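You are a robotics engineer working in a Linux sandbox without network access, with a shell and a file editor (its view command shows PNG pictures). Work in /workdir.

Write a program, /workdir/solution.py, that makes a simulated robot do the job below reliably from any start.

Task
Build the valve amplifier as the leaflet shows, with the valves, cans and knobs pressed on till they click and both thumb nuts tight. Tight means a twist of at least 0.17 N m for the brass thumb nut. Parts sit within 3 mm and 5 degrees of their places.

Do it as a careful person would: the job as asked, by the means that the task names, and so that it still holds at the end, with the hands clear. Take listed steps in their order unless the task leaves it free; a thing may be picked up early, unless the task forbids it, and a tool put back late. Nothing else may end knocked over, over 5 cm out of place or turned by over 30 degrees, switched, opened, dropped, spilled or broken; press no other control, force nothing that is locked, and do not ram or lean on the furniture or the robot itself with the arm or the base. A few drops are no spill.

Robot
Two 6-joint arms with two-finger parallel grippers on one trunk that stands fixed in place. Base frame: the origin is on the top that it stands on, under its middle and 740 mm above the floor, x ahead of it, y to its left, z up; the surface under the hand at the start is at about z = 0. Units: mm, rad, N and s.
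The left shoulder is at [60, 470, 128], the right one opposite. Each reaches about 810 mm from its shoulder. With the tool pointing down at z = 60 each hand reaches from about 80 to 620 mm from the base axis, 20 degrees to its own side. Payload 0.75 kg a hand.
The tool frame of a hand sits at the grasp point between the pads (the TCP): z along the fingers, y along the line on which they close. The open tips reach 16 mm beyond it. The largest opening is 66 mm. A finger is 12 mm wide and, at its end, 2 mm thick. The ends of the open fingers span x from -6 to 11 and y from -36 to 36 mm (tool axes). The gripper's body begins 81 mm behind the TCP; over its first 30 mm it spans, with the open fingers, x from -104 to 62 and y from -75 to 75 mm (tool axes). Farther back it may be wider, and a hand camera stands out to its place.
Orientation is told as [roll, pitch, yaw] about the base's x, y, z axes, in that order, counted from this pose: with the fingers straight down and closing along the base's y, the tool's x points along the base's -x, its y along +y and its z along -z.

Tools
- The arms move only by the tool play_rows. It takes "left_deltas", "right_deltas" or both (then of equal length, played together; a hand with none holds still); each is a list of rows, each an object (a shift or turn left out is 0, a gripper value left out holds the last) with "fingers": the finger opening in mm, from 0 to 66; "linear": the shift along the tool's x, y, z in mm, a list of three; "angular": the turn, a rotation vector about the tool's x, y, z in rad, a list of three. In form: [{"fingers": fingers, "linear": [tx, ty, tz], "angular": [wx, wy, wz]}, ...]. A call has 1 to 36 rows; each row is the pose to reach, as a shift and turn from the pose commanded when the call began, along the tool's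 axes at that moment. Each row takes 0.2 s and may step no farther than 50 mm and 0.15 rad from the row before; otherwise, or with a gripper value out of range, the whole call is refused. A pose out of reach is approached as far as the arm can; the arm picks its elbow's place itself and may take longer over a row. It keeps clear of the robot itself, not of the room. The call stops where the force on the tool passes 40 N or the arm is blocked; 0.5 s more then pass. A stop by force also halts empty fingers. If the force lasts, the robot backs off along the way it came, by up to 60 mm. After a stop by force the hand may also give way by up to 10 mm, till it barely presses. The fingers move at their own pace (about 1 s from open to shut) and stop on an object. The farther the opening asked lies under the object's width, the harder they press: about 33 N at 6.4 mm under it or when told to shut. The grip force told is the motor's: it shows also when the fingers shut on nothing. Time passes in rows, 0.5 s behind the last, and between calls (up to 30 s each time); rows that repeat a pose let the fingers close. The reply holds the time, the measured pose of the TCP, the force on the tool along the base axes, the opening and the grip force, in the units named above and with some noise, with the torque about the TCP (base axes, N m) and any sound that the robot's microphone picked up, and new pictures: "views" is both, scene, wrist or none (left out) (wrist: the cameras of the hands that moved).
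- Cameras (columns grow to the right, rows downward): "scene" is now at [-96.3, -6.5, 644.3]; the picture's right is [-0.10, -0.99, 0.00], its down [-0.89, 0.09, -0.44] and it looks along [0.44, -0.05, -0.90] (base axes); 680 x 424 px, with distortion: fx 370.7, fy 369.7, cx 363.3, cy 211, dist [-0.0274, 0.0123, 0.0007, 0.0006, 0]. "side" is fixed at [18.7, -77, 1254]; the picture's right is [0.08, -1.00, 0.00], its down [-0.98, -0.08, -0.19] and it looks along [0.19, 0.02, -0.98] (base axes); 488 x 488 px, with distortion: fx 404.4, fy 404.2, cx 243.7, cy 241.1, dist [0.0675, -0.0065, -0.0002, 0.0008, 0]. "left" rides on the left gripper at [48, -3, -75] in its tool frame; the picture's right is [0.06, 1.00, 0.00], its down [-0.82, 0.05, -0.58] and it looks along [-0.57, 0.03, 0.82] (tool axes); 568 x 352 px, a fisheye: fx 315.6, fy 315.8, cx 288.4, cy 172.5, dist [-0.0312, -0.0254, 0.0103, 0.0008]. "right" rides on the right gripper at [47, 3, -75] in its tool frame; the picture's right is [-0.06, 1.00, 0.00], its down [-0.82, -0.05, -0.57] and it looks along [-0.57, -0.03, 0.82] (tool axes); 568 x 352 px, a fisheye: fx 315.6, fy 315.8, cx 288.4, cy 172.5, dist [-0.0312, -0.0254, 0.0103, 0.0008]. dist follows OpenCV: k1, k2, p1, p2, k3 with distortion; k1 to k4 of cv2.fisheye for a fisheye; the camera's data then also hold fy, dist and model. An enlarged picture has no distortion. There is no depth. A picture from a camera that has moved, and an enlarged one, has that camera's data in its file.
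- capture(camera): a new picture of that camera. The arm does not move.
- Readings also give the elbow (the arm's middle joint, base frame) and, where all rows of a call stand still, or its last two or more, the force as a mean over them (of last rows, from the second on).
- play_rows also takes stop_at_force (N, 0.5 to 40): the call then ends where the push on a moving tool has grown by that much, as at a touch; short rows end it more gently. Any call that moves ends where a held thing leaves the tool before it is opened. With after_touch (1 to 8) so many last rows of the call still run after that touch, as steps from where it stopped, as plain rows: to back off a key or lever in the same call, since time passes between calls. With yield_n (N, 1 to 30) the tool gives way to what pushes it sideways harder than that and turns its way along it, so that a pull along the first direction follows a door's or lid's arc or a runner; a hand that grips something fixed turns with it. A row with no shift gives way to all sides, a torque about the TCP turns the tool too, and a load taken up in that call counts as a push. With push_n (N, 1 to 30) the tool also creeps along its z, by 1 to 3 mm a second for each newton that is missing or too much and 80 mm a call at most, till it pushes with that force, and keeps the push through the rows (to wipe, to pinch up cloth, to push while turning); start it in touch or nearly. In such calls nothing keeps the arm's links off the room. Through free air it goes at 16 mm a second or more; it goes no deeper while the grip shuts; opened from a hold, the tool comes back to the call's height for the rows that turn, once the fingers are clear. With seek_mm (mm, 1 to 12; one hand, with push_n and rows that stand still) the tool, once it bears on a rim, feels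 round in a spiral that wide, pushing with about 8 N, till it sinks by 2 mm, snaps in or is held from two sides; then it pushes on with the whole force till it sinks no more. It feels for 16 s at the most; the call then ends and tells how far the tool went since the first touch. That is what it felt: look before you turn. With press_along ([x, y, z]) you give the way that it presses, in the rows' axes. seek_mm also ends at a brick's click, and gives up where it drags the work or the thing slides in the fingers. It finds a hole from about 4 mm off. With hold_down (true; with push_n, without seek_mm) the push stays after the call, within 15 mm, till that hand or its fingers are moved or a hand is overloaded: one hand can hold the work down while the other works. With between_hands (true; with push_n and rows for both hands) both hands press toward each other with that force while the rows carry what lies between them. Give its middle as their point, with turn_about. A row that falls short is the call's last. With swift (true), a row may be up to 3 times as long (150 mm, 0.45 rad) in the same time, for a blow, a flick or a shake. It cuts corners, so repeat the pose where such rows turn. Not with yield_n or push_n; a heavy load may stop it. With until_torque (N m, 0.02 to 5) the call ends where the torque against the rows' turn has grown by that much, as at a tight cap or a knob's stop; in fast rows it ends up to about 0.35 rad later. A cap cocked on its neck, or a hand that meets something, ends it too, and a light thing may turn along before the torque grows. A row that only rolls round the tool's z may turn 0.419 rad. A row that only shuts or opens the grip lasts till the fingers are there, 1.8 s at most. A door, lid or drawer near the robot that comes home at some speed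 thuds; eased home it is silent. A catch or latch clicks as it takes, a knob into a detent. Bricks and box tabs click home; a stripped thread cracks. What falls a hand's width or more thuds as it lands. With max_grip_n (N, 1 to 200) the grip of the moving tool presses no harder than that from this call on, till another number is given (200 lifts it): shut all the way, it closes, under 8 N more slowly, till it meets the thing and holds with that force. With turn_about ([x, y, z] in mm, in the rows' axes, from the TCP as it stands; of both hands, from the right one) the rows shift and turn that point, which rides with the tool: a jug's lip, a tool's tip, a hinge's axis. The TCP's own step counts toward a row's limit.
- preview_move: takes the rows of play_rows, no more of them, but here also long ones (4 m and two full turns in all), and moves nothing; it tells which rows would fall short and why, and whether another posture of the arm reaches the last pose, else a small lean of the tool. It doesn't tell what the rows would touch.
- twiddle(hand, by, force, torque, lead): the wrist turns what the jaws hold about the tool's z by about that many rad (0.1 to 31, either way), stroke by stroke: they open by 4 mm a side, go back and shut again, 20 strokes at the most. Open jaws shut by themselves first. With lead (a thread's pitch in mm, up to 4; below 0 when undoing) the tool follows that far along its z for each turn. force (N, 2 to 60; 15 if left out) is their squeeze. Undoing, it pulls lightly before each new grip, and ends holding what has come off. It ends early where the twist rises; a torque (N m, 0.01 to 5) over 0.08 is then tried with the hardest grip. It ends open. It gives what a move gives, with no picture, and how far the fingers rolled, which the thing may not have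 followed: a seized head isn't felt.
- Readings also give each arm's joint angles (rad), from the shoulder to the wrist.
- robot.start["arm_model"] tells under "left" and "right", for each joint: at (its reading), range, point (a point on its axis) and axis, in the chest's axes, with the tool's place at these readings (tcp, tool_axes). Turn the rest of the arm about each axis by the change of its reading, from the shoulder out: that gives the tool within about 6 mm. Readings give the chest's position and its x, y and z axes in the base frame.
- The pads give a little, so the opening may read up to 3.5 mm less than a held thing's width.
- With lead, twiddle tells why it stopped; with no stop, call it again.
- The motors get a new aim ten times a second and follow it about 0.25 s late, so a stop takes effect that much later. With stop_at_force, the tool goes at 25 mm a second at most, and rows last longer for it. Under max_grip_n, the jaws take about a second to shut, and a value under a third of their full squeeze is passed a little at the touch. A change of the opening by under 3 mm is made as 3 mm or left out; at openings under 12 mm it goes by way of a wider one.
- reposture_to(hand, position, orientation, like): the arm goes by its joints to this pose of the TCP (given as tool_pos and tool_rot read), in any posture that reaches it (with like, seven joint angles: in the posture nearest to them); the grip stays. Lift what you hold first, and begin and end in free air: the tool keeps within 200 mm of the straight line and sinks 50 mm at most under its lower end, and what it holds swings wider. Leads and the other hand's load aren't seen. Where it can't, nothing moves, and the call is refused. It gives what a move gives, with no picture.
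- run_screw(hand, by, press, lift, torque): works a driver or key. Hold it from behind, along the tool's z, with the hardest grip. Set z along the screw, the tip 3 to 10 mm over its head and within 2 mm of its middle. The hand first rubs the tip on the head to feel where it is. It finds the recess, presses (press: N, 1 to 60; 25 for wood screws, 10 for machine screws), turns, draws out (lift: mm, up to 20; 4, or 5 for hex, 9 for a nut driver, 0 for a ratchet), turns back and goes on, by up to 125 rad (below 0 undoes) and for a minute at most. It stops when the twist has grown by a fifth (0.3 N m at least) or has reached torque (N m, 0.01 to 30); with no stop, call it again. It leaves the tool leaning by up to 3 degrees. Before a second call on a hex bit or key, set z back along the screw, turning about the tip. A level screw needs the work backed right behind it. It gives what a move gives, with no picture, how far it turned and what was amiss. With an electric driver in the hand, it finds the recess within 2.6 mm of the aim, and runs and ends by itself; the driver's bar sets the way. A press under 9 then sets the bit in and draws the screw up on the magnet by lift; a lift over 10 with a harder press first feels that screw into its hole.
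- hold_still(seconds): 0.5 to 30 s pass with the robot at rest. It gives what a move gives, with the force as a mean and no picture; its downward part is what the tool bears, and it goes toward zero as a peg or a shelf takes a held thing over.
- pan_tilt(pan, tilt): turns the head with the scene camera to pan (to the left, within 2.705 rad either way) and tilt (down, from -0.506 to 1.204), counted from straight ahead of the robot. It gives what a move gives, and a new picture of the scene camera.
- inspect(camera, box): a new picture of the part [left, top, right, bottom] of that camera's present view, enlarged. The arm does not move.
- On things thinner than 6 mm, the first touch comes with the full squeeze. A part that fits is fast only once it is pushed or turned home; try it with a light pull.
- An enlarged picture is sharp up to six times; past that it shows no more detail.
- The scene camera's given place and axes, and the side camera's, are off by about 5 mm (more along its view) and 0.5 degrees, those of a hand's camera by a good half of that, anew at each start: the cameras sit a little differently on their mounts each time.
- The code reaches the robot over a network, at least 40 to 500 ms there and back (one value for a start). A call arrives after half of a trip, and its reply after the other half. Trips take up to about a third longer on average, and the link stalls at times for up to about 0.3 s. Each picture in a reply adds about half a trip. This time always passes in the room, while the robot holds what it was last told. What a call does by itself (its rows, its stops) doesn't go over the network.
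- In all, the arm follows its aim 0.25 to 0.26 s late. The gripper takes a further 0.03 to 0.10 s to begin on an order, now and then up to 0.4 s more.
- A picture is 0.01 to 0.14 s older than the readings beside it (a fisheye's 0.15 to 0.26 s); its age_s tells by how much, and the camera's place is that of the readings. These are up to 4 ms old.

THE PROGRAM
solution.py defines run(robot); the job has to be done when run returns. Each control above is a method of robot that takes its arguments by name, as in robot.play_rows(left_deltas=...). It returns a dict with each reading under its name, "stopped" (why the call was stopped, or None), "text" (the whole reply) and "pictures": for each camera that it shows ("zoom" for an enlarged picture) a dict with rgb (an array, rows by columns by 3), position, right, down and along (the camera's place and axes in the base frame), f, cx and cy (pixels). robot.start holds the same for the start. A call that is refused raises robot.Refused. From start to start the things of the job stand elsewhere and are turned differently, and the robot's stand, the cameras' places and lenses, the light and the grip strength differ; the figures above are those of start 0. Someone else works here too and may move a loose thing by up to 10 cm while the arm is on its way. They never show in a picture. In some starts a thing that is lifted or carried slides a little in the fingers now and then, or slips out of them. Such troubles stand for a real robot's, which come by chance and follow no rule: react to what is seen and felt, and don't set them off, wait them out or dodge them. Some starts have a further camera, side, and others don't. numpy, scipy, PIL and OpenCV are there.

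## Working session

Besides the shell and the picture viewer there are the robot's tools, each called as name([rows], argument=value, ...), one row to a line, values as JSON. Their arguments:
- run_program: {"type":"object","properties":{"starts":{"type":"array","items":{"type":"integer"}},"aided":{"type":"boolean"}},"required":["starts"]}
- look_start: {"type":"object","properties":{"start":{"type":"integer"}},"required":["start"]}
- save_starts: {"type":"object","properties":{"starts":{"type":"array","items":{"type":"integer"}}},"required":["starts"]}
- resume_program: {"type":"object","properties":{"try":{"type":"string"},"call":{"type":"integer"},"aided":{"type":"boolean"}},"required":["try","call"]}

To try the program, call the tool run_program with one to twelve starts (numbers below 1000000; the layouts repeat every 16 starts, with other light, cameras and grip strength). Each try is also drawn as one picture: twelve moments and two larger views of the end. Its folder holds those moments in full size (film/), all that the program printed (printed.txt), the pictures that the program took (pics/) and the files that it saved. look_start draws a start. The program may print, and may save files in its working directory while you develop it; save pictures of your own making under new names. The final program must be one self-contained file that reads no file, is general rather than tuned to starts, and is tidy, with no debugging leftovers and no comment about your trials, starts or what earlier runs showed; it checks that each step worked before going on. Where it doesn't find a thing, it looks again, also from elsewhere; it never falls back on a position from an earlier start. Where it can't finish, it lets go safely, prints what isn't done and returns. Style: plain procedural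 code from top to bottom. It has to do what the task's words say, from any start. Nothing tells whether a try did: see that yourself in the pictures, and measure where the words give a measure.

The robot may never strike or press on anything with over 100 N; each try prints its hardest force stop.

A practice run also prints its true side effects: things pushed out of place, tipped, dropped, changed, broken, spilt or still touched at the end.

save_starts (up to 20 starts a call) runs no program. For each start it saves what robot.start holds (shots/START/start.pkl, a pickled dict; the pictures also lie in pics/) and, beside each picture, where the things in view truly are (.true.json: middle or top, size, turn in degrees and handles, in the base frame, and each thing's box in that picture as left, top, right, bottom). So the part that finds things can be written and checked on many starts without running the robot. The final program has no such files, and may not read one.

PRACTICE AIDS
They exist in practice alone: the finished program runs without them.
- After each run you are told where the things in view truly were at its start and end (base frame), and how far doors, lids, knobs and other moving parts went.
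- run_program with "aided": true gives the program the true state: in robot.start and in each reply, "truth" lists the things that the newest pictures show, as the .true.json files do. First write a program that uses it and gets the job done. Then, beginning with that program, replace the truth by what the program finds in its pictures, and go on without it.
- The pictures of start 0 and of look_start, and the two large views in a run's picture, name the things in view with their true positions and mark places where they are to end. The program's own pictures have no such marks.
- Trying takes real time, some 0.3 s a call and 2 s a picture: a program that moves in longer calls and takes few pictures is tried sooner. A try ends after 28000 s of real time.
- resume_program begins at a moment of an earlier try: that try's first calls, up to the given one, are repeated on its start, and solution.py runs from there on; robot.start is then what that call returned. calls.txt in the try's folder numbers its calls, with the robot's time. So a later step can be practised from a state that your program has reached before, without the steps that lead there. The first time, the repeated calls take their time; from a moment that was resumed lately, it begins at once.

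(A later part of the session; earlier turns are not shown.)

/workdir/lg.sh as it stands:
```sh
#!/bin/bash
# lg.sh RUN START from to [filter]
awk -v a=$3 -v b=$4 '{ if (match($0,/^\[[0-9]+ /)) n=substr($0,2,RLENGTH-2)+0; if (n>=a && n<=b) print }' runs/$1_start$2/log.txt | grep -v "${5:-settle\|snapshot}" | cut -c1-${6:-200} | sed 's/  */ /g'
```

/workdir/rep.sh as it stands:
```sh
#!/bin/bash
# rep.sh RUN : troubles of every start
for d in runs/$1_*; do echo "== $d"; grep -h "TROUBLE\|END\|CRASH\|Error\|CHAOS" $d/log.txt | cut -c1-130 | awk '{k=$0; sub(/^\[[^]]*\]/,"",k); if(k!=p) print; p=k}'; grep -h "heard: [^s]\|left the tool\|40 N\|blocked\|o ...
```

run_program(starts=[72,73,74,75,76,77,78,79,80,81,82,85])

```text
start 72: the program ran to its end; ended at 1880 s after 1078 calls; force stops 0; side effects: none; picture: runs/037_start72/film.png
truly, at the start (base frame, mm): amplifier chassis middle [315.0, -100.0, 57.0], turned -90.0 degrees; valve guard middle [483.0, -70.0, 19.0], turned -90.0 degrees; output transformer middle [473.0, -508.0, 25.0], turned 106.0 degrees; valve shield middle [574.0, -379.0, 33.0], turned -49.0 degrees; guard spacer middle [491.0, -342.0, 26.0], turned -134.0 degrees; output transformer middle [472.0, -418.0, 25.0], turned -68.0 degrees; valve shield middle [307.0, -434.0, 33.0], turned 23.0 degrees; guard spacer middle [217.0, -400.0, 26.0], turned -99.0 degrees; rectifier valve middle [228.0, 326.0, 16.0], turned -177.0 degrees; capacitor can middle [558.0, 179.0, 15.0], turned -112.0 degrees; capacitor can middle [116.0, 52.0, 15.0], turned 64.0 degrees; input valve middle [192.0, 230.0, 15.0], turned -138.0 degrees; input valve middle [420.0, 350.0, 15.0], turned 101.0 degrees; power valve middle [231.0,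 129.0, 15.0], turned -43.0 degrees; power valve middle [302.0, 186.0, 52.0], turned 132.0 degrees; brass thumb nut middle [367.0, -436.0, 7.0], turned 115.0 degrees
truly, at the end (base frame, mm): amplifier chassis middle [315.0, -100.0, 57.0], turned -90.0 degrees; valve guard middle [306.0, -101.0, 99.0], turned -90.0 degrees; output transformer middle [376.0, -219.0, 70.0], turned 90.0 degrees; valve shield middle [307.0, -129.0, 78.0], turned 31.0 degrees; guard spacer middle [307.0, -243.0, 71.0], turned -83.0 degrees; output transformer middle [376.0, 19.0, 70.0], turned 90.0 degrees; valve shield middle [307.0, -69.0, 78.0], turned 63.0 degrees; guard spacer middle [307.0, 43.0, 71.0], turned -144.0 degrees; rectifier valve middle [377.0, -100.0, 96.0], turned 119.0 degrees; capacitor can middle [377.0, -152.0, 82.0], turned 29.0 degrees; capacitor can middle [377.0, -48.0, 82.0], turned 10.0 degrees; input valve middle [307.0, -70.0, 81.0], turned 18.0 degrees; input valve middle [307.0, -130.0, 81.0], turned -3.0 degrees; power valve middle [307.0, -12.0, 91.0], turned 49.0 degrees; power valve middle [307.0, -188.0, 91.0], turned 141.0 degrees; brass thumb nut middle [307.0, 43.0, 109.0], turned -63.0 degrees
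True

start 73: the program ran to its end; ended at 1908 s after 1095 calls; force stops 0; side effects: none; picture: runs/037_start73/film.png
truly, at the start (base frame, mm): amplifier chassis middle [295.0, -129.0, 57.0], turned 89.0 degrees; valve guard middle [473.0, -103.0, 19.0], turned -88.0 degrees; output transformer middle [654.0, -369.0, 25.0], turned 121.0 degrees; valve shield middle [490.0, -390.0, 33.0], turned -100.0 degrees; guard spacer middle [338.0, -422.0, 26.0], turned 149.0 degrees; output transformer middle [271.0, -398.0, 25.0], turned 41.0 degrees; valve shield middle [190.0, -457.0, 33.0], turned 109.0 degrees; guard spacer middle [418.0, -444.0, 26.0], turned -91.0 degrees; rectifier valve middle [484.0, 115.0, 16.0], turned -92.0 degrees; capacitor can middle [504.0, 307.0, 15.0], turned 15.0 degrees; capacitor can middle [509.0, 235.0, 15.0], turned 78.0 degrees; input valve middle [527.0, 172.0, 15.0], turned -174.0 degrees; input valve middle [246.0, 142.0, 15.0], turned -148.0 degrees; power valve middle [138.0, 13.0, 15.0], turned -112.0 degrees; power valve middle [170.0, 259.0, 15.0], turned -159.0 degrees; brass thumb nut middle [145.0, -334.0, 7.0], turned 113.0 degrees
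truly, at the end (base frame, mm): amplifier chassis middle [295.0, -129.0, 57.0], turned 89.0 degrees; valve guard middle [303.0, -129.0, 99.0], turned -91.0 degrees; output transformer middle [235.0, -9.0, 70.0], turned -91.0 degrees; valve shield middle [302.0, -160.0, 78.0], turned -60.0 degrees; guard spacer middle [305.0, 14.0, 71.0], turned 113.0 degrees; output transformer middle [232.0, -247.0, 70.0], turned 89.0 degrees; valve shield middle [304.0, -98.0, 78.0], turned 58.0 degrees; guard spacer middle [301.0, -272.0, 71.0], turned -85.0 degrees; rectifier valve middle [233.0, -128.0, 96.0], turned 103.0 degrees; capacitor can middle [232.0, -180.0, 82.0], turned 18.0 degrees; capacitor can middle [234.0, -76.0, 82.0], turned -21.0 degrees; input valve middle [303.0, -99.0, 81.0], turned 16.0 degrees; input valve middle [302.0, -159.0, 81.0], turned 33.0 degrees; power valve middle [304.0, -41.0, 91.0], turned 137.0 degrees; power valve middle [302.0, -217.0, 91.0], turned 117.0 degrees; brass thumb nut middle [305.0, 14.0, 109.0], turned 82.0 degrees
True

start 74: the program ran to its end; ended at 2507 s after 1339 calls; force stops 0; side effects: none; picture: runs/037_start74/film.png
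truly, at the start (base frame, mm): amplifier chassis middle [313.0, -98.0, 57.0], turned -86.0 degrees; valve guard middle [479.0, -100.0, 19.0], turned -89.0 degrees; output transformer middle [437.0, -341.0, 25.0], turned -37.0 degrees; valve shield middle [262.0, -472.0, 33.0], turned -174.0 degrees; guard spacer middle [191.0, -429.0, 26.0], turned -23.0 degrees; output transformer middle [301.0, -380.0, 25.0], turned 147.0 degrees; valve shield middle [587.0, -458.0, 33.0], turned -104.0 degrees; guard spacer middle [165.0, -347.0, 26.0], turned -48.0 degrees; rectifier valve middle [402.0, 332.0, 16.0], turned 44.0 degrees; capacitor can middle [232.0, 292.0, 15.0], turned 53.0 degrees; capacitor can middle [496.0, 277.0, 15.0], turned -89.0 degrees; input valve middle [593.0, 235.0, 15.0], turned 164.0 degrees; input valve middle [439.0, 195.0, 42.0], turned 78.0 degrees; power valve middle [497.0, 136.0, 15.0], turned 118.0 degrees; power valve middle [210.0, 163.0, 15.0], turned -119.0 degrees; brass thumb nut middle [96.0, -311.0, 7.0], turned 158.0 degrees
truly, at the end (base frame, mm): amplifier chassis middle [309.0, -87.0, 57.0], turned -88.0 degrees; valve guard middle [300.0, -87.0, 99.0], turned -88.0 degrees; output transformer middle [375.0, -204.0, 70.0], turned -88.0 degrees; valve shield middle [299.0, -58.0, 78.0], turned -124.0 degrees; guard spacer middle [294.0, 55.0, 71.0], turned -146.0 degrees; output transformer middle [365.0, 34.0, 70.0], turned -88.0 degrees; valve shield middle [302.0, -118.0, 78.0], turned -52.0 degrees; guard spacer middle [307.0, -231.0, 71.0], turned -49.0 degrees; rectifier valve middle [370.0, -85.0, 96.0], turned 34.0 degrees; capacitor can middle [368.0, -33.0, 82.0], turned 3.0 degrees; capacitor can middle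 [373.0, -137.0, 82.0], turned 3.0 degrees; input valve middle [299.0, -58.0, 81.0], turned 27.0 degrees; input valve middle [302.0, -118.0, 81.0], turned -138.0 degrees; power valve middle [304.0, -176.0, 91.0], turned 53.0 degrees; power valve middle [297.0, 0.0, 91.0], turned 104.0 degrees; brass thumb nut middle [295.0, 55.0, 109.0], turned 144.0 degrees
True

start 75: the program ran to its end; ended at 2170 s after 1220 calls; force stops 0; side effects: none; picture: runs/037_start75/film.png
truly, at the start (base frame, mm): amplifier chassis middle [320.0, -95.0, 57.0], turned -86.0 degrees; valve guard middle [480.0, -114.0, 19.0], turned -90.0 degrees; output transformer middle [334.0, -375.0, 25.0], turned 72.0 degrees; valve shield middle [239.0, -358.0, 33.0], turned 61.0 degrees; guard spacer middle [143.0, -122.0, 26.0], turned 158.0 degrees; output transformer middle [505.0, -473.0, 25.0], turned -176.0 degrees; valve shield middle [534.0, -362.0, 33.0], turned -130.0 degrees; guard spacer middle [68.0, -297.0, 26.0], turned 24.0 degrees; rectifier valve middle [436.0, 308.0, 16.0], turned -111.0 degrees; capacitor can middle [503.0, 106.0, 15.0], turned -54.0 degrees; capacitor can middle [365.0, 131.0, 43.0], turned -71.0 degrees; input valve middle [181.0, 263.0, 14.0], turned -142.0 degrees; input valve middle [522.0, 203.0, 15.0], turned 126.0 degrees; power valve middle [523.0, 259.0, 15.0], turned -176.0 degrees; power valve middle [192.0, 191.0, 15.0], turned -25.0 degrees; brass thumb nut middle [363.0, -528.0, 7.0], turned 117.0 degrees
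truly, at the end (base frame, mm): amplifier chassis middle [320.0, -95.0, 57.0], turned -86.0 degrees; valve guard middle [313.0, -95.0, 99.0], turned 94.0 degrees; output transformer middle [390.0, -209.0, 70.0], turned 94.0 degrees; valve shield middle [310.0, -64.0, 78.0], turned 145.0 degrees; guard spacer middle [303.0, 48.0, 71.0], turned -166.0 degrees; output transformer middle [374.0, 29.0, 70.0], turned 94.0 degrees; valve shield middle [315.0, -124.0, 78.0], turned -76.0 degrees; guard spacer middle [322.0, -238.0, 71.0], turned 97.0 degrees; rectifier valve middle [382.0, -90.0, 96.0], turned 150.0 degrees; capacitor can middle [379.0, -39.0, 82.0], turned 13.0 degrees; capacitor can middle [386.0, -142.0, 82.0], turned -111.0 degrees; input valve middle [311.0, -65.0, 81.0], turned 45.0 degrees; input valve middle [315.0, -125.0, 81.0], turned 0.0 degrees; power valve middle [307.0, -7.0, 91.0], turned 60.0 degrees; power valve middle [318.0, -183.0, 91.0], turned 34.0 degrees; brass thumb nut middle [303.0, 48.0, 109.0], turned 13.0 degrees
True

start 76: the program ran to its end; ended at 1853 s after 1041 calls; force stops 0; side effects: none; picture: runs/037_start76/film.png
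truly, at the start (base frame, mm): amplifier chassis middle [315.0, -100.0, 57.0], turned -90.0 degrees; valve guard middle [483.0, -131.0, 19.0], turned -93.0 degrees; output transformer middle [473.0, -415.0, 25.0], turned -20.0 degrees; valve shield middle [396.0, -384.0, 33.0], turned -87.0 degrees; guard spacer middle [499.0, -349.0, 26.0], turned 119.0 degrees; output transformer middle [445.0, -507.0, 25.0], turned -79.0 degrees; valve shield middle [305.0, -455.0, 33.0], turned 83.0 degrees; guard spacer middle [157.0, -300.0, 26.0], turned -27.0 degrees; rectifier valve middle [495.0, 270.0, 16.0], turned 139.0 degrees; capacitor can middle [230.0, 131.0, 15.0], turned 179.0 degrees; capacitor can middle [121.0, -16.0, 15.0], turned -97.0 degrees; input valve middle [148.0, 194.0, 15.0], turned 135.0 degrees; input valve middle [290.0, 340.0, 15.0], turned -87.0 degrees; power valve middle [533.0, 152.0, 15.0], turned -4.0 degrees; power valve middle [420.0, 312.0, 15.0], turned 180.0 degrees; brass thumb nut middle [343.0, -376.0, 7.0], turned -174.0 degrees
truly, at the end (base frame, mm): amplifier chassis middle [315.0, -100.0, 57.0], turned -90.0 degrees; valve guard middle [308.0, -99.0, 99.0], turned -90.0 degrees; output transformer middle [376.0, -219.0, 70.0], turned 90.0 degrees; valve shield middle [307.0, -69.0, 78.0], turned -77.0 degrees; guard spacer middle [307.0, -243.0, 71.0], turned -172.0 degrees; output transformer middle [376.0, 21.0, 70.0], turned -90.0 degrees; valve shield middle [307.0, -129.0, 78.0], turned 93.0 degrees; guard spacer middle [307.0, 43.0, 71.0], turned -25.0 degrees; rectifier valve middle [377.0, -100.0, 96.0], turned 24.0 degrees; capacitor can middle [377.0, -152.0, 82.0], turned 143.0 degrees; capacitor can middle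 [377.0, -48.0, 82.0], turned 10.0 degrees; input valve middle [307.0, -70.0, 81.0], turned 63.0 degrees; input valve middle [307.0, -130.0, 81.0], turned 66.0 degrees; power valve middle [307.0, -188.0, 91.0], turned 130.0 degrees; power valve middle [307.0, -12.0, 91.0], turned 58.0 degrees; brass thumb nut middle [307.0, -243.0, 109.0], turned -130.0 degrees
True

start 77: the program ran to its end; ended at 2200 s after 1218 calls; force stops 0; side effects: none; picture: runs/037_start77/film.png
truly, at the start (base frame, mm): amplifier chassis middle [247.0, -119.0, 57.0], turned -88.0 degrees; valve guard middle [398.0, -104.0, 19.0], turned -89.0 degrees; output transformer middle [539.0, -362.0, 25.0], turned -171.0 degrees; valve shield middle [322.0, -391.0, 33.0], turned 177.0 degrees; guard spacer middle [199.0, -442.0, 26.0], turned 86.0 degrees; output transformer middle [397.0, -411.0, 25.0], turned -89.0 degrees; valve shield middle [357.0, -491.0, 33.0], turned -130.0 degrees; guard spacer middle [381.0, -306.0, 26.0], turned 174.0 degrees; rectifier valve middle [69.0, 102.0, 16.0], turned 89.0 degrees; capacitor can middle [229.0, 335.0, 15.0], turned 108.0 degrees; capacitor can middle [440.0, 100.0, 15.0], turned 101.0 degrees; input valve middle [489.0, 172.0, 15.0], turned 177.0 degrees; input valve middle [510.0, 253.0, 15.0], turned -141.0 degrees; power valve middle [329.0, 320.0, 15.0], turned 176.0 degrees; power valve middle [120.0, 264.0, 15.0], turned 123.0 degrees; brass thumb nut middle [207.0, -387.0, 7.0], turned -7.0 degrees
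truly, at the end (base frame, mm): amplifier chassis middle [246.0, -119.0, 57.0], turned -88.0 degrees; valve guard middle [238.0, -119.0, 99.0], turned 92.0 degrees; output transformer middle [304.0, 2.0, 70.0], turned -88.0 degrees; valve shield middle [238.0, -88.0, 78.0], turned -169.0 degrees; guard spacer middle [234.0, 23.0, 71.0], turned 134.0 degrees; output transformer middle [312.0, -238.0, 70.0], turned -88.0 degrees; valve shield middle [240.0, -148.0, 78.0], turned -8.0 degrees; guard spacer middle [243.0, -263.0, 71.0], turned 161.0 degrees; rectifier valve middle [308.0, -117.0, 96.0], turned 88.0 degrees; capacitor can middle [307.0, -65.0, 82.0], turned 22.0 degrees; capacitor can middle [310.0, -169.0, 82.0], turned 34.0 degrees; input valve middle [239.0, -149.0, 81.0], turned -163.0 degrees; input valve middle [238.0, -89.0, 81.0], turned -2.0 degrees; power valve middle [236.0, -31.0, 91.0], turned 68.0 degrees; power valve middle [241.0, -207.0, 91.0], turned 60.0 degrees; brass thumb nut middle [243.0, -262.0, 109.0], turned -35.0 degrees
True

start 78: the program ran to its end; ended at 2205 s after 1223 calls; force stops 1, the hardest at 41 N; side effects: none; picture: runs/037_start78/film.png
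truly, at the start (base frame, mm): amplifier chassis middle [315.0, -100.0, 57.0], turned -90.0 degrees; valve guard middle [478.0, -100.0, 19.0], turned -90.0 degrees; output transformer middle [316.0, -435.0, 25.0], turned 177.0 degrees; valve shield middle [583.0, -430.0, 33.0], turned -175.0 degrees; guard spacer middle [204.0, -409.0, 26.0], turned -56.0 degrees; output transformer middle [139.0, -276.0, 25.0], turned -167.0 degrees; valve shield middle [444.0, -317.0, 33.0], turned -85.0 degrees; guard spacer middle [338.0, -325.0, 26.0], turned 10.0 degrees; rectifier valve middle [515.0, 103.0, 32.0], turned -110.0 degrees; capacitor can middle [374.0, 198.0, 43.0], turned -132.0 degrees; capacitor can middle [508.0, 204.0, 15.0], turned -123.0 degrees; input valve middle [614.0, 191.0, 15.0], turned -14.0 degrees; input valve middle [500.0, 336.0, 14.0], turned 68.0 degrees; power valve middle [200.0, 159.0, 15.0], turned 32.0 degrees; power valve middle [226.0, 330.0, 15.0], turned -74.0 degrees; brass thumb nut middle [390.0, -384.0, 7.0], turned -73.0 degrees
truly, at the end (base frame, mm): amplifier chassis middle [329.0, -118.0, 57.0], turned -93.0 degrees; valve guard middle [322.0, -117.0, 99.0], turned 87.0 degrees; output transformer middle [397.0, -1.0, 70.0], turned 87.0 degrees; valve shield middle [319.0, -147.0, 78.0], turned -107.0 degrees; guard spacer middle [329.0, 26.0, 71.0], turned 168.0 degrees; output transformer middle [384.0, -241.0, 70.0], turned 87.0 degrees; valve shield middle [323.0, -87.0, 78.0], turned -88.0 degrees; guard spacer middle [313.0, -260.0, 71.0], turned 45.0 degrees; rectifier valve middle [391.0, -122.0, 96.0], turned 84.0 degrees; capacitor can middle [388.0, -173.0, 82.0], turned -152.0 degrees; capacitor can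 middle [394.0, -70.0, 82.0], turned -4.0 degrees; input valve middle [320.0, -148.0, 81.0], turned -18.0 degrees; input valve middle [323.0, -88.0, 81.0], turned 16.0 degrees; power valve middle [316.0, -205.0, 91.0], turned 47.0 degrees; power valve middle [326.0, -30.0, 91.0], turned 87.0 degrees; brass thumb nut middle [329.0, 25.0, 109.0], turned -153.0 degrees
True

start 79: the program ran to its end; ended at 2054 s after 1125 calls; force stops 0; side effects: none; picture: runs/037_start79/film.png
truly, at the start (base frame, mm): amplifier chassis middle [315.0, -100.0, 57.0], turned -90.0 degrees; valve guard middle [481.0, -113.0, 19.0], turned -89.0 degrees; output transformer middle [600.0, -417.0, 25.0], turned -104.0 degrees; valve shield middle [391.0, -322.0, 33.0], turned 70.0 degrees; guard spacer middle [306.0, -477.0, 26.0], turned -130.0 degrees; output transformer middle [487.0, -363.0, 25.0], turned -129.0 degrees; valve shield middle [528.0, -483.0, 33.0], turned 6.0 degrees; guard spacer middle [174.0, -116.0, 26.0], turned -15.0 degrees; rectifier valve middle [350.0, 326.0, 16.0], turned -52.0 degrees; capacitor can middle [207.0, 251.0, 15.0], turned -87.0 degrees; capacitor can middle [535.0, 160.0, 15.0], turned -94.0 degrees; input valve middle [110.0, 45.0, 15.0], turned -156.0 degrees; input valve middle [456.0, 82.0, 14.0], turned -63.0 degrees; power valve middle [501.0, 245.0, 19.0], turned -18.0 degrees; power valve middle [539.0, 306.0, 15.0], turned 137.0 degrees; brass thumb nut middle [398.0, -481.0, 7.0], turned 105.0 degrees
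truly, at the end (base frame, mm): amplifier chassis middle [315.0, -100.0, 57.0], turned -90.0 degrees; valve guard middle [307.0, -99.0, 99.0], turned -90.0 degrees; output transformer middle [378.0, 20.0, 70.0], turned -90.0 degrees; valve shield middle [307.0, -69.0, 78.0], turned 79.0 degrees; guard spacer middle [306.0, -243.0, 71.0], turned -45.0 degrees; output transformer middle [376.0, -221.0, 70.0], turned -90.0 degrees; valve shield middle [306.0, -130.0, 78.0], turned 66.0 degrees; guard spacer middle [307.0, 43.0, 71.0], turned -54.0 degrees; rectifier valve middle [377.0, -100.0, 96.0], turned 80.0 degrees; capacitor can middle [377.0, -152.0, 82.0], turned -9.0 degrees; capacitor can middle [377.0, -48.0, 82.0], turned 20.0 degrees; input valve middle [307.0, -70.0, 81.0], turned 68.0 degrees; input valve middle [307.0, -130.0, 81.0], turned 19.0 degrees; power valve middle [307.0, -188.0, 91.0], turned 41.0 degrees; power valve middle [307.0, -12.0, 91.0], turned 59.0 degrees; brass thumb nut middle [307.0, 43.0, 109.0], turned 114.0 degrees
True

start 80: the program ran to its end; ended at 2329 s after 1178 calls; force stops 0; side effects: none; picture: runs/037_start80/film.png
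truly, at the start (base frame, mm): amplifier chassis middle [247.0, -153.0, 57.0], turned -178.0 degrees; valve guard middle [478.0, -101.0, 19.0], turned -93.0 degrees; output transformer middle [507.0, -389.0, 25.0], turned 93.0 degrees; valve shield middle [346.0, -376.0, 33.0], turned -163.0 degrees; guard spacer middle [311.0, -477.0, 26.0], turned -139.0 degrees; output transformer middle [615.0, -507.0, 25.0], turned -157.0 degrees; valve shield middle [190.0, -410.0, 33.0], turned 74.0 degrees; guard spacer middle [361.0, -287.0, 26.0], turned -63.0 degrees; rectifier valve middle [208.0, 152.0, 16.0], turned 64.0 degrees; capacitor can middle [451.0, 79.0, 15.0], turned -7.0 degrees; capacitor can middle [468.0, 304.0, 15.0], turned 89.0 degrees; input valve middle [222.0, 7.0, 15.0], turned -71.0 degrees; input valve middle [142.0, 108.0, 15.0], turned 65.0 degrees; power valve middle [351.0, 23.0, 15.0], turned -11.0 degrees; power valve middle [252.0, 139.0, 15.0], turned 163.0 degrees; brass thumb nut middle [230.0, -340.0, 7.0], turned -162.0 degrees
truly, at the end (base frame, mm): amplifier chassis middle [247.0, -155.0, 57.0], turned -179.0 degrees; valve guard middle [247.0, -147.0, 99.0], turned 1.0 degrees; output transformer middle [368.0, -213.0, 70.0], turned -179.0 degrees; valve shield middle [217.0, -146.0, 78.0], turned -152.0 degrees; guard spacer middle [104.0, -150.0, 71.0], turned -22.0 degrees; output transformer middle [129.0, -219.0, 70.0], turned 1.0 degrees; valve shield middle [277.0, -146.0, 78.0], turned 59.0 degrees; guard spacer middle [390.0, -144.0, 71.0], turned -141.0 degrees; rectifier valve middle [248.0, -217.0, 96.0], turned 121.0 degrees; capacitor can middle [196.0, -218.0, 82.0], turned 81.0 degrees; capacitor can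 middle [300.0, -215.0, 82.0], turned 115.0 degrees; input valve middle [277.0, -146.0, 81.0], turned 82.0 degrees; input valve middle [217.0, -147.0, 81.0], turned 103.0 degrees; power valve middle [335.0, -145.0, 91.0], turned 80.0 degrees; power valve middle [159.0, -149.0, 91.0], turned 80.0 degrees; brass thumb nut middle [390.0, -143.0, 109.0], turned 76.0 degrees
True

start 81: the program ran to its end; ended at 1896 s after 1059 calls; force stops 0; side effects: none; picture: runs/037_start81/film.png
truly, at the start (base frame, mm): amplifier chassis middle [315.0, -150.0, 57.0], turned -90.0 degrees; valve guard middle [478.0, -157.0, 19.0], turned -94.0 degrees; output transformer middle [283.0, -392.0, 25.0], turned 19.0 degrees; valve shield middle [583.0, -433.0, 33.0], turned 173.0 degrees; guard spacer middle [99.0, -230.0, 26.0], turned -61.0 degrees; output transformer middle [470.0, -503.0, 25.0], turned -172.0 degrees; valve shield middle [229.0, -460.0, 33.0], turned -176.0 degrees; guard spacer middle [354.0, -446.0, 26.0], turned 21.0 degrees; rectifier valve middle [80.0, -95.0, 16.0], turned 90.0 degrees; capacitor can middle [179.0, 96.0, 15.0], turned -47.0 degrees; capacitor can middle [488.0, 82.0, 20.0], turned -4.0 degrees; input valve middle [148.0, 227.0, 14.0], turned 138.0 degrees; input valve middle [425.0, 280.0, 15.0], turned -110.0 degrees; power valve middle [169.0, -22.0, 45.0], turned 164.0 degrees; power valve middle [531.0, 159.0, 15.0], turned 89.0 degrees; brass thumb nut middle [447.0, -376.0, 7.0], turned -110.0 degrees
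truly, at the end (base frame, mm): amplifier chassis middle [315.0, -150.0, 57.0], turned -90.0 degrees; valve guard middle [307.0, -149.0, 99.0], turned -90.0 degrees; output transformer middle [376.0, -31.0, 70.0], turned -90.0 degrees; valve shield middle [307.0, -180.0, 78.0], turned -135.0 degrees; guard spacer middle [307.0, -7.0, 71.0], turned -71.0 degrees; output transformer middle [377.0, -269.0, 70.0], turned -90.0 degrees; valve shield middle [307.0, -119.0, 78.0], turned -136.0 degrees; guard spacer middle [307.0, -293.0, 71.0], turned 93.0 degrees; rectifier valve middle [377.0, -150.0, 96.0], turned 50.0 degrees; capacitor can middle [377.0, -98.0, 82.0], turned 22.0 degrees; capacitor can middle [377.0, -202.0, 82.0], turned 11.0 degrees; input valve middle [307.0, -120.0, 81.0], turned 18.0 degrees; input valve middle [307.0, -180.0, 81.0], turned 45.0 degrees; power valve middle [307.0, -62.0, 91.0], turned 165.0 degrees; power valve middle [307.0, -238.0, 91.0], turned 47.0 degrees; brass thumb nut middle [307.0, -293.0, 109.0], turned 125.0 degrees
True

start 82: the program ran to its end; ended at 2339 s after 1110 calls; force stops 0; side effects: none; picture: runs/037_start82/film.png
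truly, at the start (base frame, mm): amplifier chassis middle [329.0, -107.0, 57.0], turned -92.0 degrees; valve guard middle [478.0, -100.0, 19.0], turned -90.0 degrees; output transformer middle [484.0, -314.0, 25.0], turned 56.0 degrees; valve shield middle [316.0, -485.0, 33.0], turned 23.0 degrees; guard spacer middle [124.0, -214.0, 26.0], turned -19.0 degrees; output transformer middle [544.0, -443.0, 25.0], turned -120.0 degrees; valve shield middle [356.0, -365.0, 33.0], turned 2.0 degrees; guard spacer middle [180.0, -102.0, 26.0], turned -26.0 degrees; rectifier valve middle [328.0, 325.0, 16.0], turned 164.0 degrees; capacitor can middle [105.0, 128.0, 15.0], turned 137.0 degrees; capacitor can middle [506.0, 143.0, 15.0], turned 98.0 degrees; input valve middle [495.0, 235.0, 15.0], turned 172.0 degrees; input valve middle [475.0, 351.0, 15.0], turned 102.0 degrees; power valve middle [497.0, 172.0, 45.0], turned -10.0 degrees; power valve middle [191.0, 280.0, 15.0], turned 92.0 degrees; brass thumb nut middle [51.0, -332.0, 7.0], turned 162.0 degrees
truly, at the end (base frame, mm): amplifier chassis middle [329.0, -107.0, 57.0], turned -92.0 degrees; valve guard middle [320.0, -108.0, 99.0], turned -92.0 degrees; output transformer middle [387.0, -228.0, 70.0], turned 88.0 degrees; valve shield middle [320.0, -136.0, 78.0], turned 101.0 degrees; guard spacer middle [317.0, -250.0, 71.0], turned -31.0 degrees; output transformer middle [394.0, 11.0, 70.0], turned -91.0 degrees; valve shield middle [321.0, -76.0, 78.0], turned 50.0 degrees; guard spacer middle [325.0, 36.0, 71.0], turned -141.0 degrees; rectifier valve middle [391.0, -109.0, 96.0], turned 45.0 degrees; capacitor can middle [392.0, -57.0, 82.0], turned 16.0 degrees; capacitor can middle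 [389.0, -161.0, 82.0], turned -81.0 degrees; input valve middle [320.0, -137.0, 81.0], turned -24.0 degrees; input valve middle [322.0, -77.0, 81.0], turned -93.0 degrees; power valve middle [318.0, -195.0, 91.0], turned -158.0 degrees; power valve middle [323.0, -19.0, 91.0], turned 52.0 degrees; brass thumb nut middle [317.0, -250.0, 109.0], turned 13.0 degrees
True

start 85: the program ran to its end; ended at 1921 s after 1042 calls; force stops 0; side effects: none; picture: runs/037_start85/film.png
truly, at the start (base frame, mm): amplifier chassis middle [210.0, -101.0, 57.0], turned -91.0 degrees; valve guard middle [458.0, -76.0, 19.0], turned -95.0 degrees; output transformer middle [626.0, -389.0, 25.0], turned -75.0 degrees; valve shield middle [325.0, -391.0, 33.0], turned 114.0 degrees; guard spacer middle [268.0, -506.0, 26.0], turned 168.0 degrees; output transformer middle [516.0, -438.0, 25.0], turned 0.0 degrees; valve shield middle [394.0, -426.0, 33.0], turned -89.0 degrees; guard spacer middle [140.0, -325.0, 26.0], turned 101.0 degrees; rectifier valve middle [483.0, 144.0, 50.0], turned 104.0 degrees; capacitor can middle [426.0, 325.0, 15.0], turned 180.0 degrees; capacitor can middle [117.0, 171.0, 15.0], turned -88.0 degrees; input valve middle [248.0, 327.0, 15.0], turned 72.0 degrees; input valve middle [365.0, 344.0, 15.0], turned 131.0 degrees; power valve middle [554.0, 221.0, 15.0], turned 46.0 degrees; power valve middle [217.0, 130.0, 15.0], turned -47.0 degrees; brass thumb nut middle [346.0, -181.0, 7.0], turned 111.0 degrees
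truly, at the end (base frame, mm): amplifier chassis middle [210.0, -101.0, 57.0], turned -91.0 degrees; valve guard middle [202.0, -100.0, 99.0], turned 90.0 degrees; output transformer middle [271.0, -220.0, 70.0], turned 89.0 degrees; valve shield middle [202.0, -70.0, 78.0], turned -106.0 degrees; guard spacer middle [201.0, -244.0, 71.0], turned -172.0 degrees; output transformer middle [272.0, 18.0, 70.0], turned -91.0 degrees; valve shield middle [201.0, -130.0, 78.0], turned -9.0 degrees; guard spacer middle [203.0, 43.0, 71.0], turned 103.0 degrees; rectifier valve middle [272.0, -101.0, 96.0], turned -16.0 degrees; capacitor can middle [272.0, -153.0, 82.0], turned -149.0 degrees; capacitor can middle [273.0, -49.0, 82.0], turned 21.0 degrees; input valve middle [202.0, -131.0, 81.0], turned 5.0 degrees; input valve middle [202.0, -71.0, 81.0], turned 29.0 degrees; power valve middle [203.0, -13.0, 91.0], turned 59.0 degrees; power valve middle [201.0, -189.0, 91.0], turned 30.0 degrees; brass thumb nut middle [201.0, -244.0, 109.0], turned 21.0 degrees
True
```

```bash
cd /workdir && ./rep.sh 037 170; cat ch.py | head -30
```

```text
== runs/037_start72
[1078 1880s] END 18 real 1218.27 cpu 134.30
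== runs/037_start73
[147 252s] TROUBLE the rectifier valve is not where it was thought to be 
[1095 1908s] END 18 real 1299.91 cpu 176.12
== runs/037_start74
[211 424s] TROUBLE the rectifier valve does not go into its seat 
[911 1707s] TROUBLE the valve guard does not sit fast in its place 
[1156 2164s] TROUBLE the hand met something on its way 
[1339 2507s] END 18 real 1474.27 cpu 157.41
== runs/037_start75
[76 129s] TROUBLE the output transformer has been moved 
[361 618s] TROUBLE the capacitor can does not sit fast in its place 
[1220 2170s] END 18 real 1452.33 cpu 215.90
== runs/037_start76
[1041 1853s] END 18 real 1184.58 cpu 124.61
== runs/037_start77
[81 144s] TROUBLE the output transformer slipped out of the right hand 
[120 215s] TROUBLE the output transformer has been moved 
[578 1023s] TROUBLE the power valve slipped out of the left hand 
[1218 2200s] END 18 real 1527.05 cpu 236.63
81  {'right': 36} t=144.2 stopped in row 11 (right hand): the held thing left the tool; the commanded 
578  {'left': 5} t=1023.1 stopped in row 5 (left hand): the held thing left the tool; the commanded p 
== runs/037_start78
[80 146s] TROUBLE the output transformer slipped out of the right hand 
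[935 1659s] TROUBLE the hand met something on its way 
[1223 2205s] END 18 real 1398.49 cpu 179.31
80  {'right': 5} t=145.7 stopped in row 5 (right hand): the held thing left the tool; the commanded  
== runs/037_start79
[1125 2054s] END 18 real 1289.44 cpu 129.01
== runs/037_start80
[790 1552s] TROUBLE the thumb nut has been moved 
[929 1813s] TROUBLE the thumb nut does not sit fast in its place 
[1110 2202s] TROUBLE the knob does not go into its seat 
[1178 2328s] END 18 real 1375.68 cpu 134.11
== runs/037_start81
[1059 1896s] END 18 real 1196.19 cpu 128.54
== runs/037_start82
[1110 2339s] END 18 real 1322.90 cpu 131.70
== runs/037_start85
[1042 1921s] END 18 real 1203.91 cpu 126.65
import sys,glob,re
for f in sorted(glob.glob(f'runs/{sys.argv[1]}_start*/log.txt')):
    print('==',f.split('/')[1]); step=None; out=[]
    def flush():
        if out and any(not o.startswith(('C@','slip')) for o in out) : print('  ',step,' '.join(out))
        elif out: print('  ',step,'ok',out[0])
    for l in open(f):
        m=re.match(r'\[(\d+) \d+s\] (.*)',l)
        if not m:
            if 'Error' in l or 'Interrupt' in l: out.append(l.strip()[:70])
            continue
        n,t=m.groups()
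        if t.startswith('====='): flush(); out=[]; step=f'[{n}] '+t[6:].replace('valve ','').replace(' valve','').replace('output ','')[:12]
        elif t.startswith('CHAOS'): out.append('C@'+','.join(str(round(float(v))) for v in re.findall(r'-?[\d.]+',t.split('[')[1])))
        elif t.startswith('TROUBLE'):
            s=t[8:]
            for a,b in [('slipped','slip'),('not where','notthere'),('no room to grip','noroom'),('not found','NOTFOUND'),('FAILED','FAILED'),('fingers met','met'),('been moved','moved'),('does not go','nogo'),('not sit fast','notfast'),('not get hold','nohold'),('no clear way','noway'),('was stopped','stopped'),('out of reach','reach'),('does not hold','badhold'),('made out','unseen'),('no good grip','nogrip'),('met something','met2'),('no free place','noplace'),('cannot meet','nomeet'),('no room to look','nolook'),('sliding','sliding')]:
                if a in s: s=b; break
            out.append(s[:60] if s=='slip' else f'{s[:60]}:{n}')
        elif t.startswith('END'): out.append(t)
    flush()
```

```bash
cd /workdir && ./lg.sh 037 74 175 260 'travel\|snap\|PRINT\|survey\|grip\|last look' 170 | head -75; grep -h "chassis" runs/037_start74/log.txt
```

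```text
[175 334s] settle right [-0.07 -0.33 0.8 ] [-0.36 -1.37 6.21 3.27 -6.47 0.67]
[176 335s] settle right [-0.51 0.99 -0.65] [-1.99 -0.64 -1.6 -1.79 3.57 -1.09]
[177 338s] reached [ 0.84 -1.87 0.15] True
[178 339s] closed right 29.40 [-1.43 1.59 86.61]
[181 346s] turn 54.00 15.00 0.54 [0.8 0.47 1.21 0.17 1.49 1.15]
[184 351s] held right [0.41 0.52] [-2.24 -1.58 2.59 -0.01 0.02 0. ] [0.47, 0.47, 0.47, 0.37, 0.4]
[185 354s] settle right [-1.87 -0.31 -0.68] [ 0.76 5.01 -10.37 -7.96 4.44 4.3 ]
[186 356s] settle right [ 0.01 0.37 -0.35] [ 0.91 -2.36 2.72 -3.42 -1.75 5.67]
[187 357s] lowered [ 2.05 -1.23 14.02] stopped in row 2 ( [-4.7, -4.9, -2.1]
[188 360s] pushed [] [-0.52 -1.65 11.67] None [-1.2, -2.0, 4.8] 29.40 0
[188 360s] MISSED rectifier valve
[190 363s] turn 54.00 14.39 0.54 [0.82 0.47 1.2 0.14 1.5 1.16]
[194 366s] held right [0.41 0.5 ] [-0.68 -0.04 -0.34 0.01 0.02 0. ] [0.45, 0.45, 0.45, 0.36, 0.37]
[195 369s] settle right [-0.2 0.05 -0.54] [ 0.76 -1.95 1.44 -2.85 -2.25 1.32]
[196 371s] lowered [ 2.1 -1.6 15.7] stopped in row 2 ( [-4.0, -4.9, -2.2]
[197 373s] pushed [] [-0.2 -1.08 12.4 ] None [-2.5, -3.9, 3.7] 29.00 0
[197 373s] MISSED rectifier valve
[199 376s] turn 54.00 13.84 0.56 [0.82 0.46 1.22 0.12 1.47 1.17]
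[203 379s] held right [0.44 0.51] [ 0.15 0.3 -0.27 0.01 0.02 -0. ] [0.47, 0.47, 0.48, 0.48, 0.48]
[204 382s] settle right [-0.17 0.1 0.35] [-0.54 -0.62 2.21 0.35 -2.68 -5.23]
[205 384s] lowered [ 0.6 -1.4 12.25] stopped in row 2 ( [-3.4, -3.0, -1.2]
[206 386s] pushed [] [-0.93 0.52 12.43] None [0.2, -1.4, 6.3] 29.00 0
[207 403s] pushed ['seek_mm'] [-0.76 0.35 11.26] None [0.7, -1.3, 13.5] 29.40 0
[208 409s] pushed ['rolls'] [-1.91 3.39 11.03] None [1.5, 0.2, 17.3] 29.40 0
[209 421s] pushed ['seek_mm'] [-1.24 6.45 -0.49] stopped in row 8 ( [-1.2, -0.4, 2.4] 29.40 0
[209 421s] MISSED rectifier valve
[211 424s] TROUBLE the rectifier valve does not go into its seat 
[211 424s] turn 54.00 13.84 0.60 [0.82 0.44 1.26 0.12 1.44 1. ]
[215 427s] held right [0.44 0.48] [-0.93 -0.13 -2.14 -0. 0.08 0. ] [0.34, 0.45, 0.46, 0.45, 0.46]
[215 427s] turn 54.00 9.07 0.67 [0.85 0.41 1.32 0.05 1.37 1.05]
[218 430s] held right [0.44 0.5 ] [-0.36 -0.1 0.58 -0. 0.01 -0. ] [0.47, 0.47, 0.47, 0.46, 0.46]
[219 434s] settle right [-1.91 0.16 -0.01] [-2.39 3.55 -5.41 -2.18 1.1 -2.3 ]
[220 436s] settle right [-0.08 1.92 2.42] [-2.05 -3.01 12.88 -1.29 -7.82 -4.48]
[221 437s] settle right [ 0.62 -1.84 -1.56] [ 2.53 2.68 -9.62 2.06 6.23 2.47]
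[222 439s] settle right [-0.55 1.14 0.4 ] [-0.81 -4.97 9.74 -3.9 -8.93 1.01]
[223 441s] lowered [0.27 1.17 0.3 ] None [-0.6, 2.8, 8.0]
[224 444s] pushed [] [0.13 1.43 0.26] None [0.0, 0.8, 9.8] 29.40 0
[225 445s] pressed 20 10.20 0 [-1.0, 1.2, 17.3] [381.35 -93.09 133.36]
[226 447s] pressed 26 18.90 1 [0.7, 3.5, 27.6] [381.05 -93.39 132.25]
[237 463s] examined rectifier valve 0.55 63.10 2 [385.28 -93.4 96.03] [ 0.27 -0.27 0.03] [-0. -0.01 1. ]
[237 463s] seat rectifier valve [0.01 0.39 0.04] [ 0.01 -0. 1. ] 1.00
[237 463s] seat rectifier valve [0.01 0.39 0.04] [ 0.01 -0. 1. ] 1.00
[237 463s] ===== 3 capacitor can
[244 479s] examined capacitor can 0.54 63.09 2 [239.87 292.4 14.63] [-1.11 -0.37 -0.37] [-0.6 -0.8 -0. ]
[248 485s] settle left [ 2.5 -2.8 0.28] [ 1.76 -6.32 7.26 -0.23 7.27 5.36]
[249 487s] settle left [ 0.4 -1.56 -0.16] [-1.63 -5.02 4.29 7.72 0.37 -4.41]
[250 489s] settle left [0.41 0.05 1.47] [-3.11 3.1 2.8 2.72 -4.59 -3.06]
[251 491s] settle left [-1.79 0.59 -0.83] [ 5.17 3.92 -7.11 -3. 3.15 3.25]
[255 496s] reached [1.72 0.18 0.4 ] True
[256 498s] closed left 28.40 [18.97 0.6 8.61]
[257 499s] meeting 705 [407.66 153.55 125.29] [ 0.24 -0.85 -0.46] [ 0.42 0.52 -0.74] gap 15.46 room 46.44 0.26 1.67
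[259 505s] settle left [ 0.24 -0.16 -3.7 ] [ 1.09 -8.03 2.91 -8.11 3.37 -2.98]
[260 507s] settle left [-0.61 1.51 -0.62] [ -4.68 0.19 -7.2 10.68 -7.28 -13.7 ]
[54 95s] chassis [ 0.09 -0.01  0.  ] 21 21
[915 1719s] chassis [-0.02  0.03  0.01] 22 22
[1161 2174s] chassis [-10.66  -4.17  -2.85] 21 0
```

```bash
cd /workdir && grep -h "chassis" runs/037_start78/log.txt; ./lg.sh 037 78 915 990 'travel\|snap\|PRINT\|survey\|grip\|last look' 170 | head -50; awk '$1>=926 && $1<=940' runs/037_start78/acts.txt | cut -c1-260
```

```text
[54 94s] chassis [ 0.12  0.16 -0.03] 22 22
[85 152s] chassis [ 0.12  0.17 -0.02] 22 22
[939 1666s] chassis [18.33 14.44 -5.72] 22 0
[915 1612s] reached [ 0.38 -0.77 0. ] True
[916 1613s] closed left 23.20 [-1.13 0.55 18.09]
[917 1615s] turn 2.04 1.30 0.58 [-1.05 0.51 1.2 0.03 1.46 -0.76]
[920 1618s] held left [0.44 0.51] [ 0.64 -1.27 -1. 0. 0.01 0. ] [0.48, 0.47, 0.47, 0.46, 0.48]
[921 1621s] settle left [ 1. -2.19 -2.27] [ -0.08 -10.41 9.68 1.47 0.6 -0.62]
[922 1623s] settle left [-1.36 -0.32 0.39] [ 3.82 -1.67 4.04 -2.79 -6.78 2.42]
[923 1625s] settle left [ 0.28 1.07 -2.17] [-2.74 1.1 -9.03 2.82 6.38 -1.17]
[924 1626s] settle left [ 0.88 -0.49 1.35] [-0.82 0.79 3.19 -0.51 0.84 0.79]
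[925 1628s] lowered [ 1.06 0.97 15.67] stopped in row 2 ( [-2.3, 4.8, -2.0]
[926 1630s] pushed [] [ 1.52 -1.14 12.66] None [-1.1, 0.6, 3.5] 23.20 0
[927 1640s] pushed ['seek_mm'] [-0.81 0.54 4.62] stopped in row 8 ( [0.8, -2.5, 6.2] 23.20 0
[929 1646s] stroke 0 True 1.59 -0.02 [ 0.35 1.1 21.43] 23.20
[934 1657s] settle left [-9.58 -2.72 7.74] [19.23 21.01 -9.05 0.66 -2. 4.45]
[935 1659s] TROUBLE the hand met something on its way 
[939 1666s] chassis [18.33 14.44 -5.72] 22 0
[954 1677s] examined thumb nut 0.47 43.24 2 [330.53 30.13 113.4 ] [ 22.13 -18.14 4.4 ] [ 0.01 -0.02 1. ]
[961 1697s] examined thumb nut 0.61 64.04 2 [ 214.79 -450.03 7.41] [0.63 0.52 0.41] [-0.01 -0. 1. ]
[961 1697s] seat thumb nut [ 0.02 -0.63 4.4 ] [0.02 0.01 1. ] 1.00
[961 1697s] seat thumb nut [ 0.02 -0.63 4.4 ] [0.02 0.01 1. ] 1.00
[964 1708s] settle left [ 4.32 1.25 -7.27] [ -4.15 -12.21 -2.9 -10.96 6.45 3.65]
[965 1710s] settle left [-0.22 2.08 -4.63] [ -0.12 0.85 -17.07 -4.4 5.14 3.22]
[966 1712s] settle left [2.24 0.46 0.88] [-4.85 -0.95 4.65 2.02 -0.02 -1.34]
[967 1714s] settle left [-0.99 0.2 1.82] [ 0.58 10.21 -11.85 2.19 8.46 -0.7 ]
[971 1720s] settle left [ 2.11 -0.6 1.74] [ -1.53 -7.61 19.14 -3.31 -11.89 -3.34]
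[972 1721s] settle left [-0.2 -0.07 -0.61] [-0.14 1.41 -4.51 1.36 4.56 -1.5 ]
[974 1729s] stroke 0 True 1.59 -0.03 [ 0.58 1.14 18.59] 23.20
[977 1735s] settle left [-1. -0.08 0.49] [ 0.82 3.02 -3.65 2.31 1.48 1.37]
[979 1742s] stroke 1 True 1.59 -0.03 [-0.22 0.92 19.03] 23.20
[982 1748s] settle left [-1.23 1.09 -5.5 ] [ 1.83 -2.37 -14.26 -2.54 7.56 0.9 ]
[983 1750s] settle left [-0.3 -0.25 2.4 ] [ 0.79 4.45 0.22 -0.09 -0.04 1.25]
[984 1752s] settle left [ 0.61 -0.33 2.99] [-0.28 2.47 5.67 -0.92 -3.02 2.08]
[985 1754s] settle left [ 0.22 -0.46 0.4 ] [-1.49 -0.34 1.95 4.19 0.46 0.97]
[987 1761s] stroke 2 True 1.59 -0.01 [ 0.59 1.05 20.41] 23.20
[990 1767s] settle left [-1.01 0.23 0.96] [ 0.96 0.66 2.04 1.18 -5.85 3.39]
926 play_rows {'left_deltas': 8, 'push_n': 8, 'press_along': [0.012128522633925958, -0.007364135682726617, 0.9998993291548732]} t=1630.1 p=[311.7, 48.9, 130.3] F=[-1.1, 0.6, 3.5] w=23.2 g=31.2 stop=None 
927 play_rows {'left_deltas': 8, 'push_n': 8, 'press_along': [0.021060906836581048, 0.0017288209314302691, 0.9997766997592054], 'seek_mm': 3} t=1640.4 p=[308.8, 49.2, 122.3] F=[0.8, -2.5, 6.2] w=23.2 g=32.3 stop=stopped in row 8 (left hand): it sank and bears 
928 play_rows {'left_deltas': 8, 'push_n': 1.5, 'press_along': [0.025649346429724582, -0.0032390880898936904, 0.9996657538077782]} t=1642.6 p=[308.8, 49.2, 122.3] F=[1.1, -3.8, 8.0] w=23.2 g=32.4 stop=None 
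929 play_rows {'left_deltas': 16, 'until_torque': 0.17} t=1646.4 p=[310.6, 49.4, 122.0] F=[3.5, -3.0, 0.5] w=23.2 g=31.7 stop=None 
930 play_rows {'left_deltas': 1, 'fingers': 36.4} t=1647.7 p=[310.3, 49.7, 122.1] F=[-0.9, 2.1, -0.4] w=36.1 g=0.1 stop=None 
931 reposture_to {'hand': 'left'} t=1648.5 p=[309.0, 52.1, 117.0] F=[2.1, -2.6, 1.5] w=36.1 g=0.1 stop=None 
932 play_rows {'left_deltas': 11} t=1650.3 p=[315.1, 69.3, 115.9] F=[-1.9, 3.4, -1.1] w=36.1 g=0.0 stop=stopped in row 6 (left hand): the force on the tool passed its limit at 41  stops so far: 1, the hardest at 41 N
933 reposture_to {'hand': 'left'} t=1651.1 p=[313.3, 71.8, 110.7] F=[1.5, -1.2, 0.2] w=36.1 g=0.1 stop=None stops so far: 1, the hardest at 41 N
934 play_rows {'left_deltas': 26} t=1657.0 p=[300.7, 45.7, 129.2] F=[-4.7, 1.1, 13.1] w=35.3 g=0.1 stop=None stops so far: 1, the hardest at 41 N
935 play_rows {'left_deltas': 6} t=1658.8 p=[310.0, 47.1, 133.7] F=[-6.6, 1.6, 24.6] w=35.0 g=0.0 stop=None stops so far: 1, the hardest at 41 N
936 play_rows {'left_deltas': 1, 'fingers': 47.0} t=1659.8 p=[311.7, 46.7, 133.4] F=[-5.1, 1.0, 20.7] w=46.0 g=0.0 stop=None stops so far: 1, the hardest at 41 N
937 play_rows {'left_deltas': 5} t=1661.4 p=[314.8, 53.2, 163.9] F=[-1.5, 2.4, -2.9] w=46.7 g=0.2 stop=None stops so far: 1, the hardest at 41 N
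938 play_rows {'left_deltas': 18} t=1665.7 p=[230.8, 472.5, 304.4] F=[3.4, -0.4, 2.1] w=46.7 g=0.2 stop=None stops so far: 1, the hardest at 41 N
939 inspect {'camera': 'scene', 'box': [337, 179, 432, 250]}
940 inspect {'camera': 'scene', 'box': [157, 103, 302, 204]}
```

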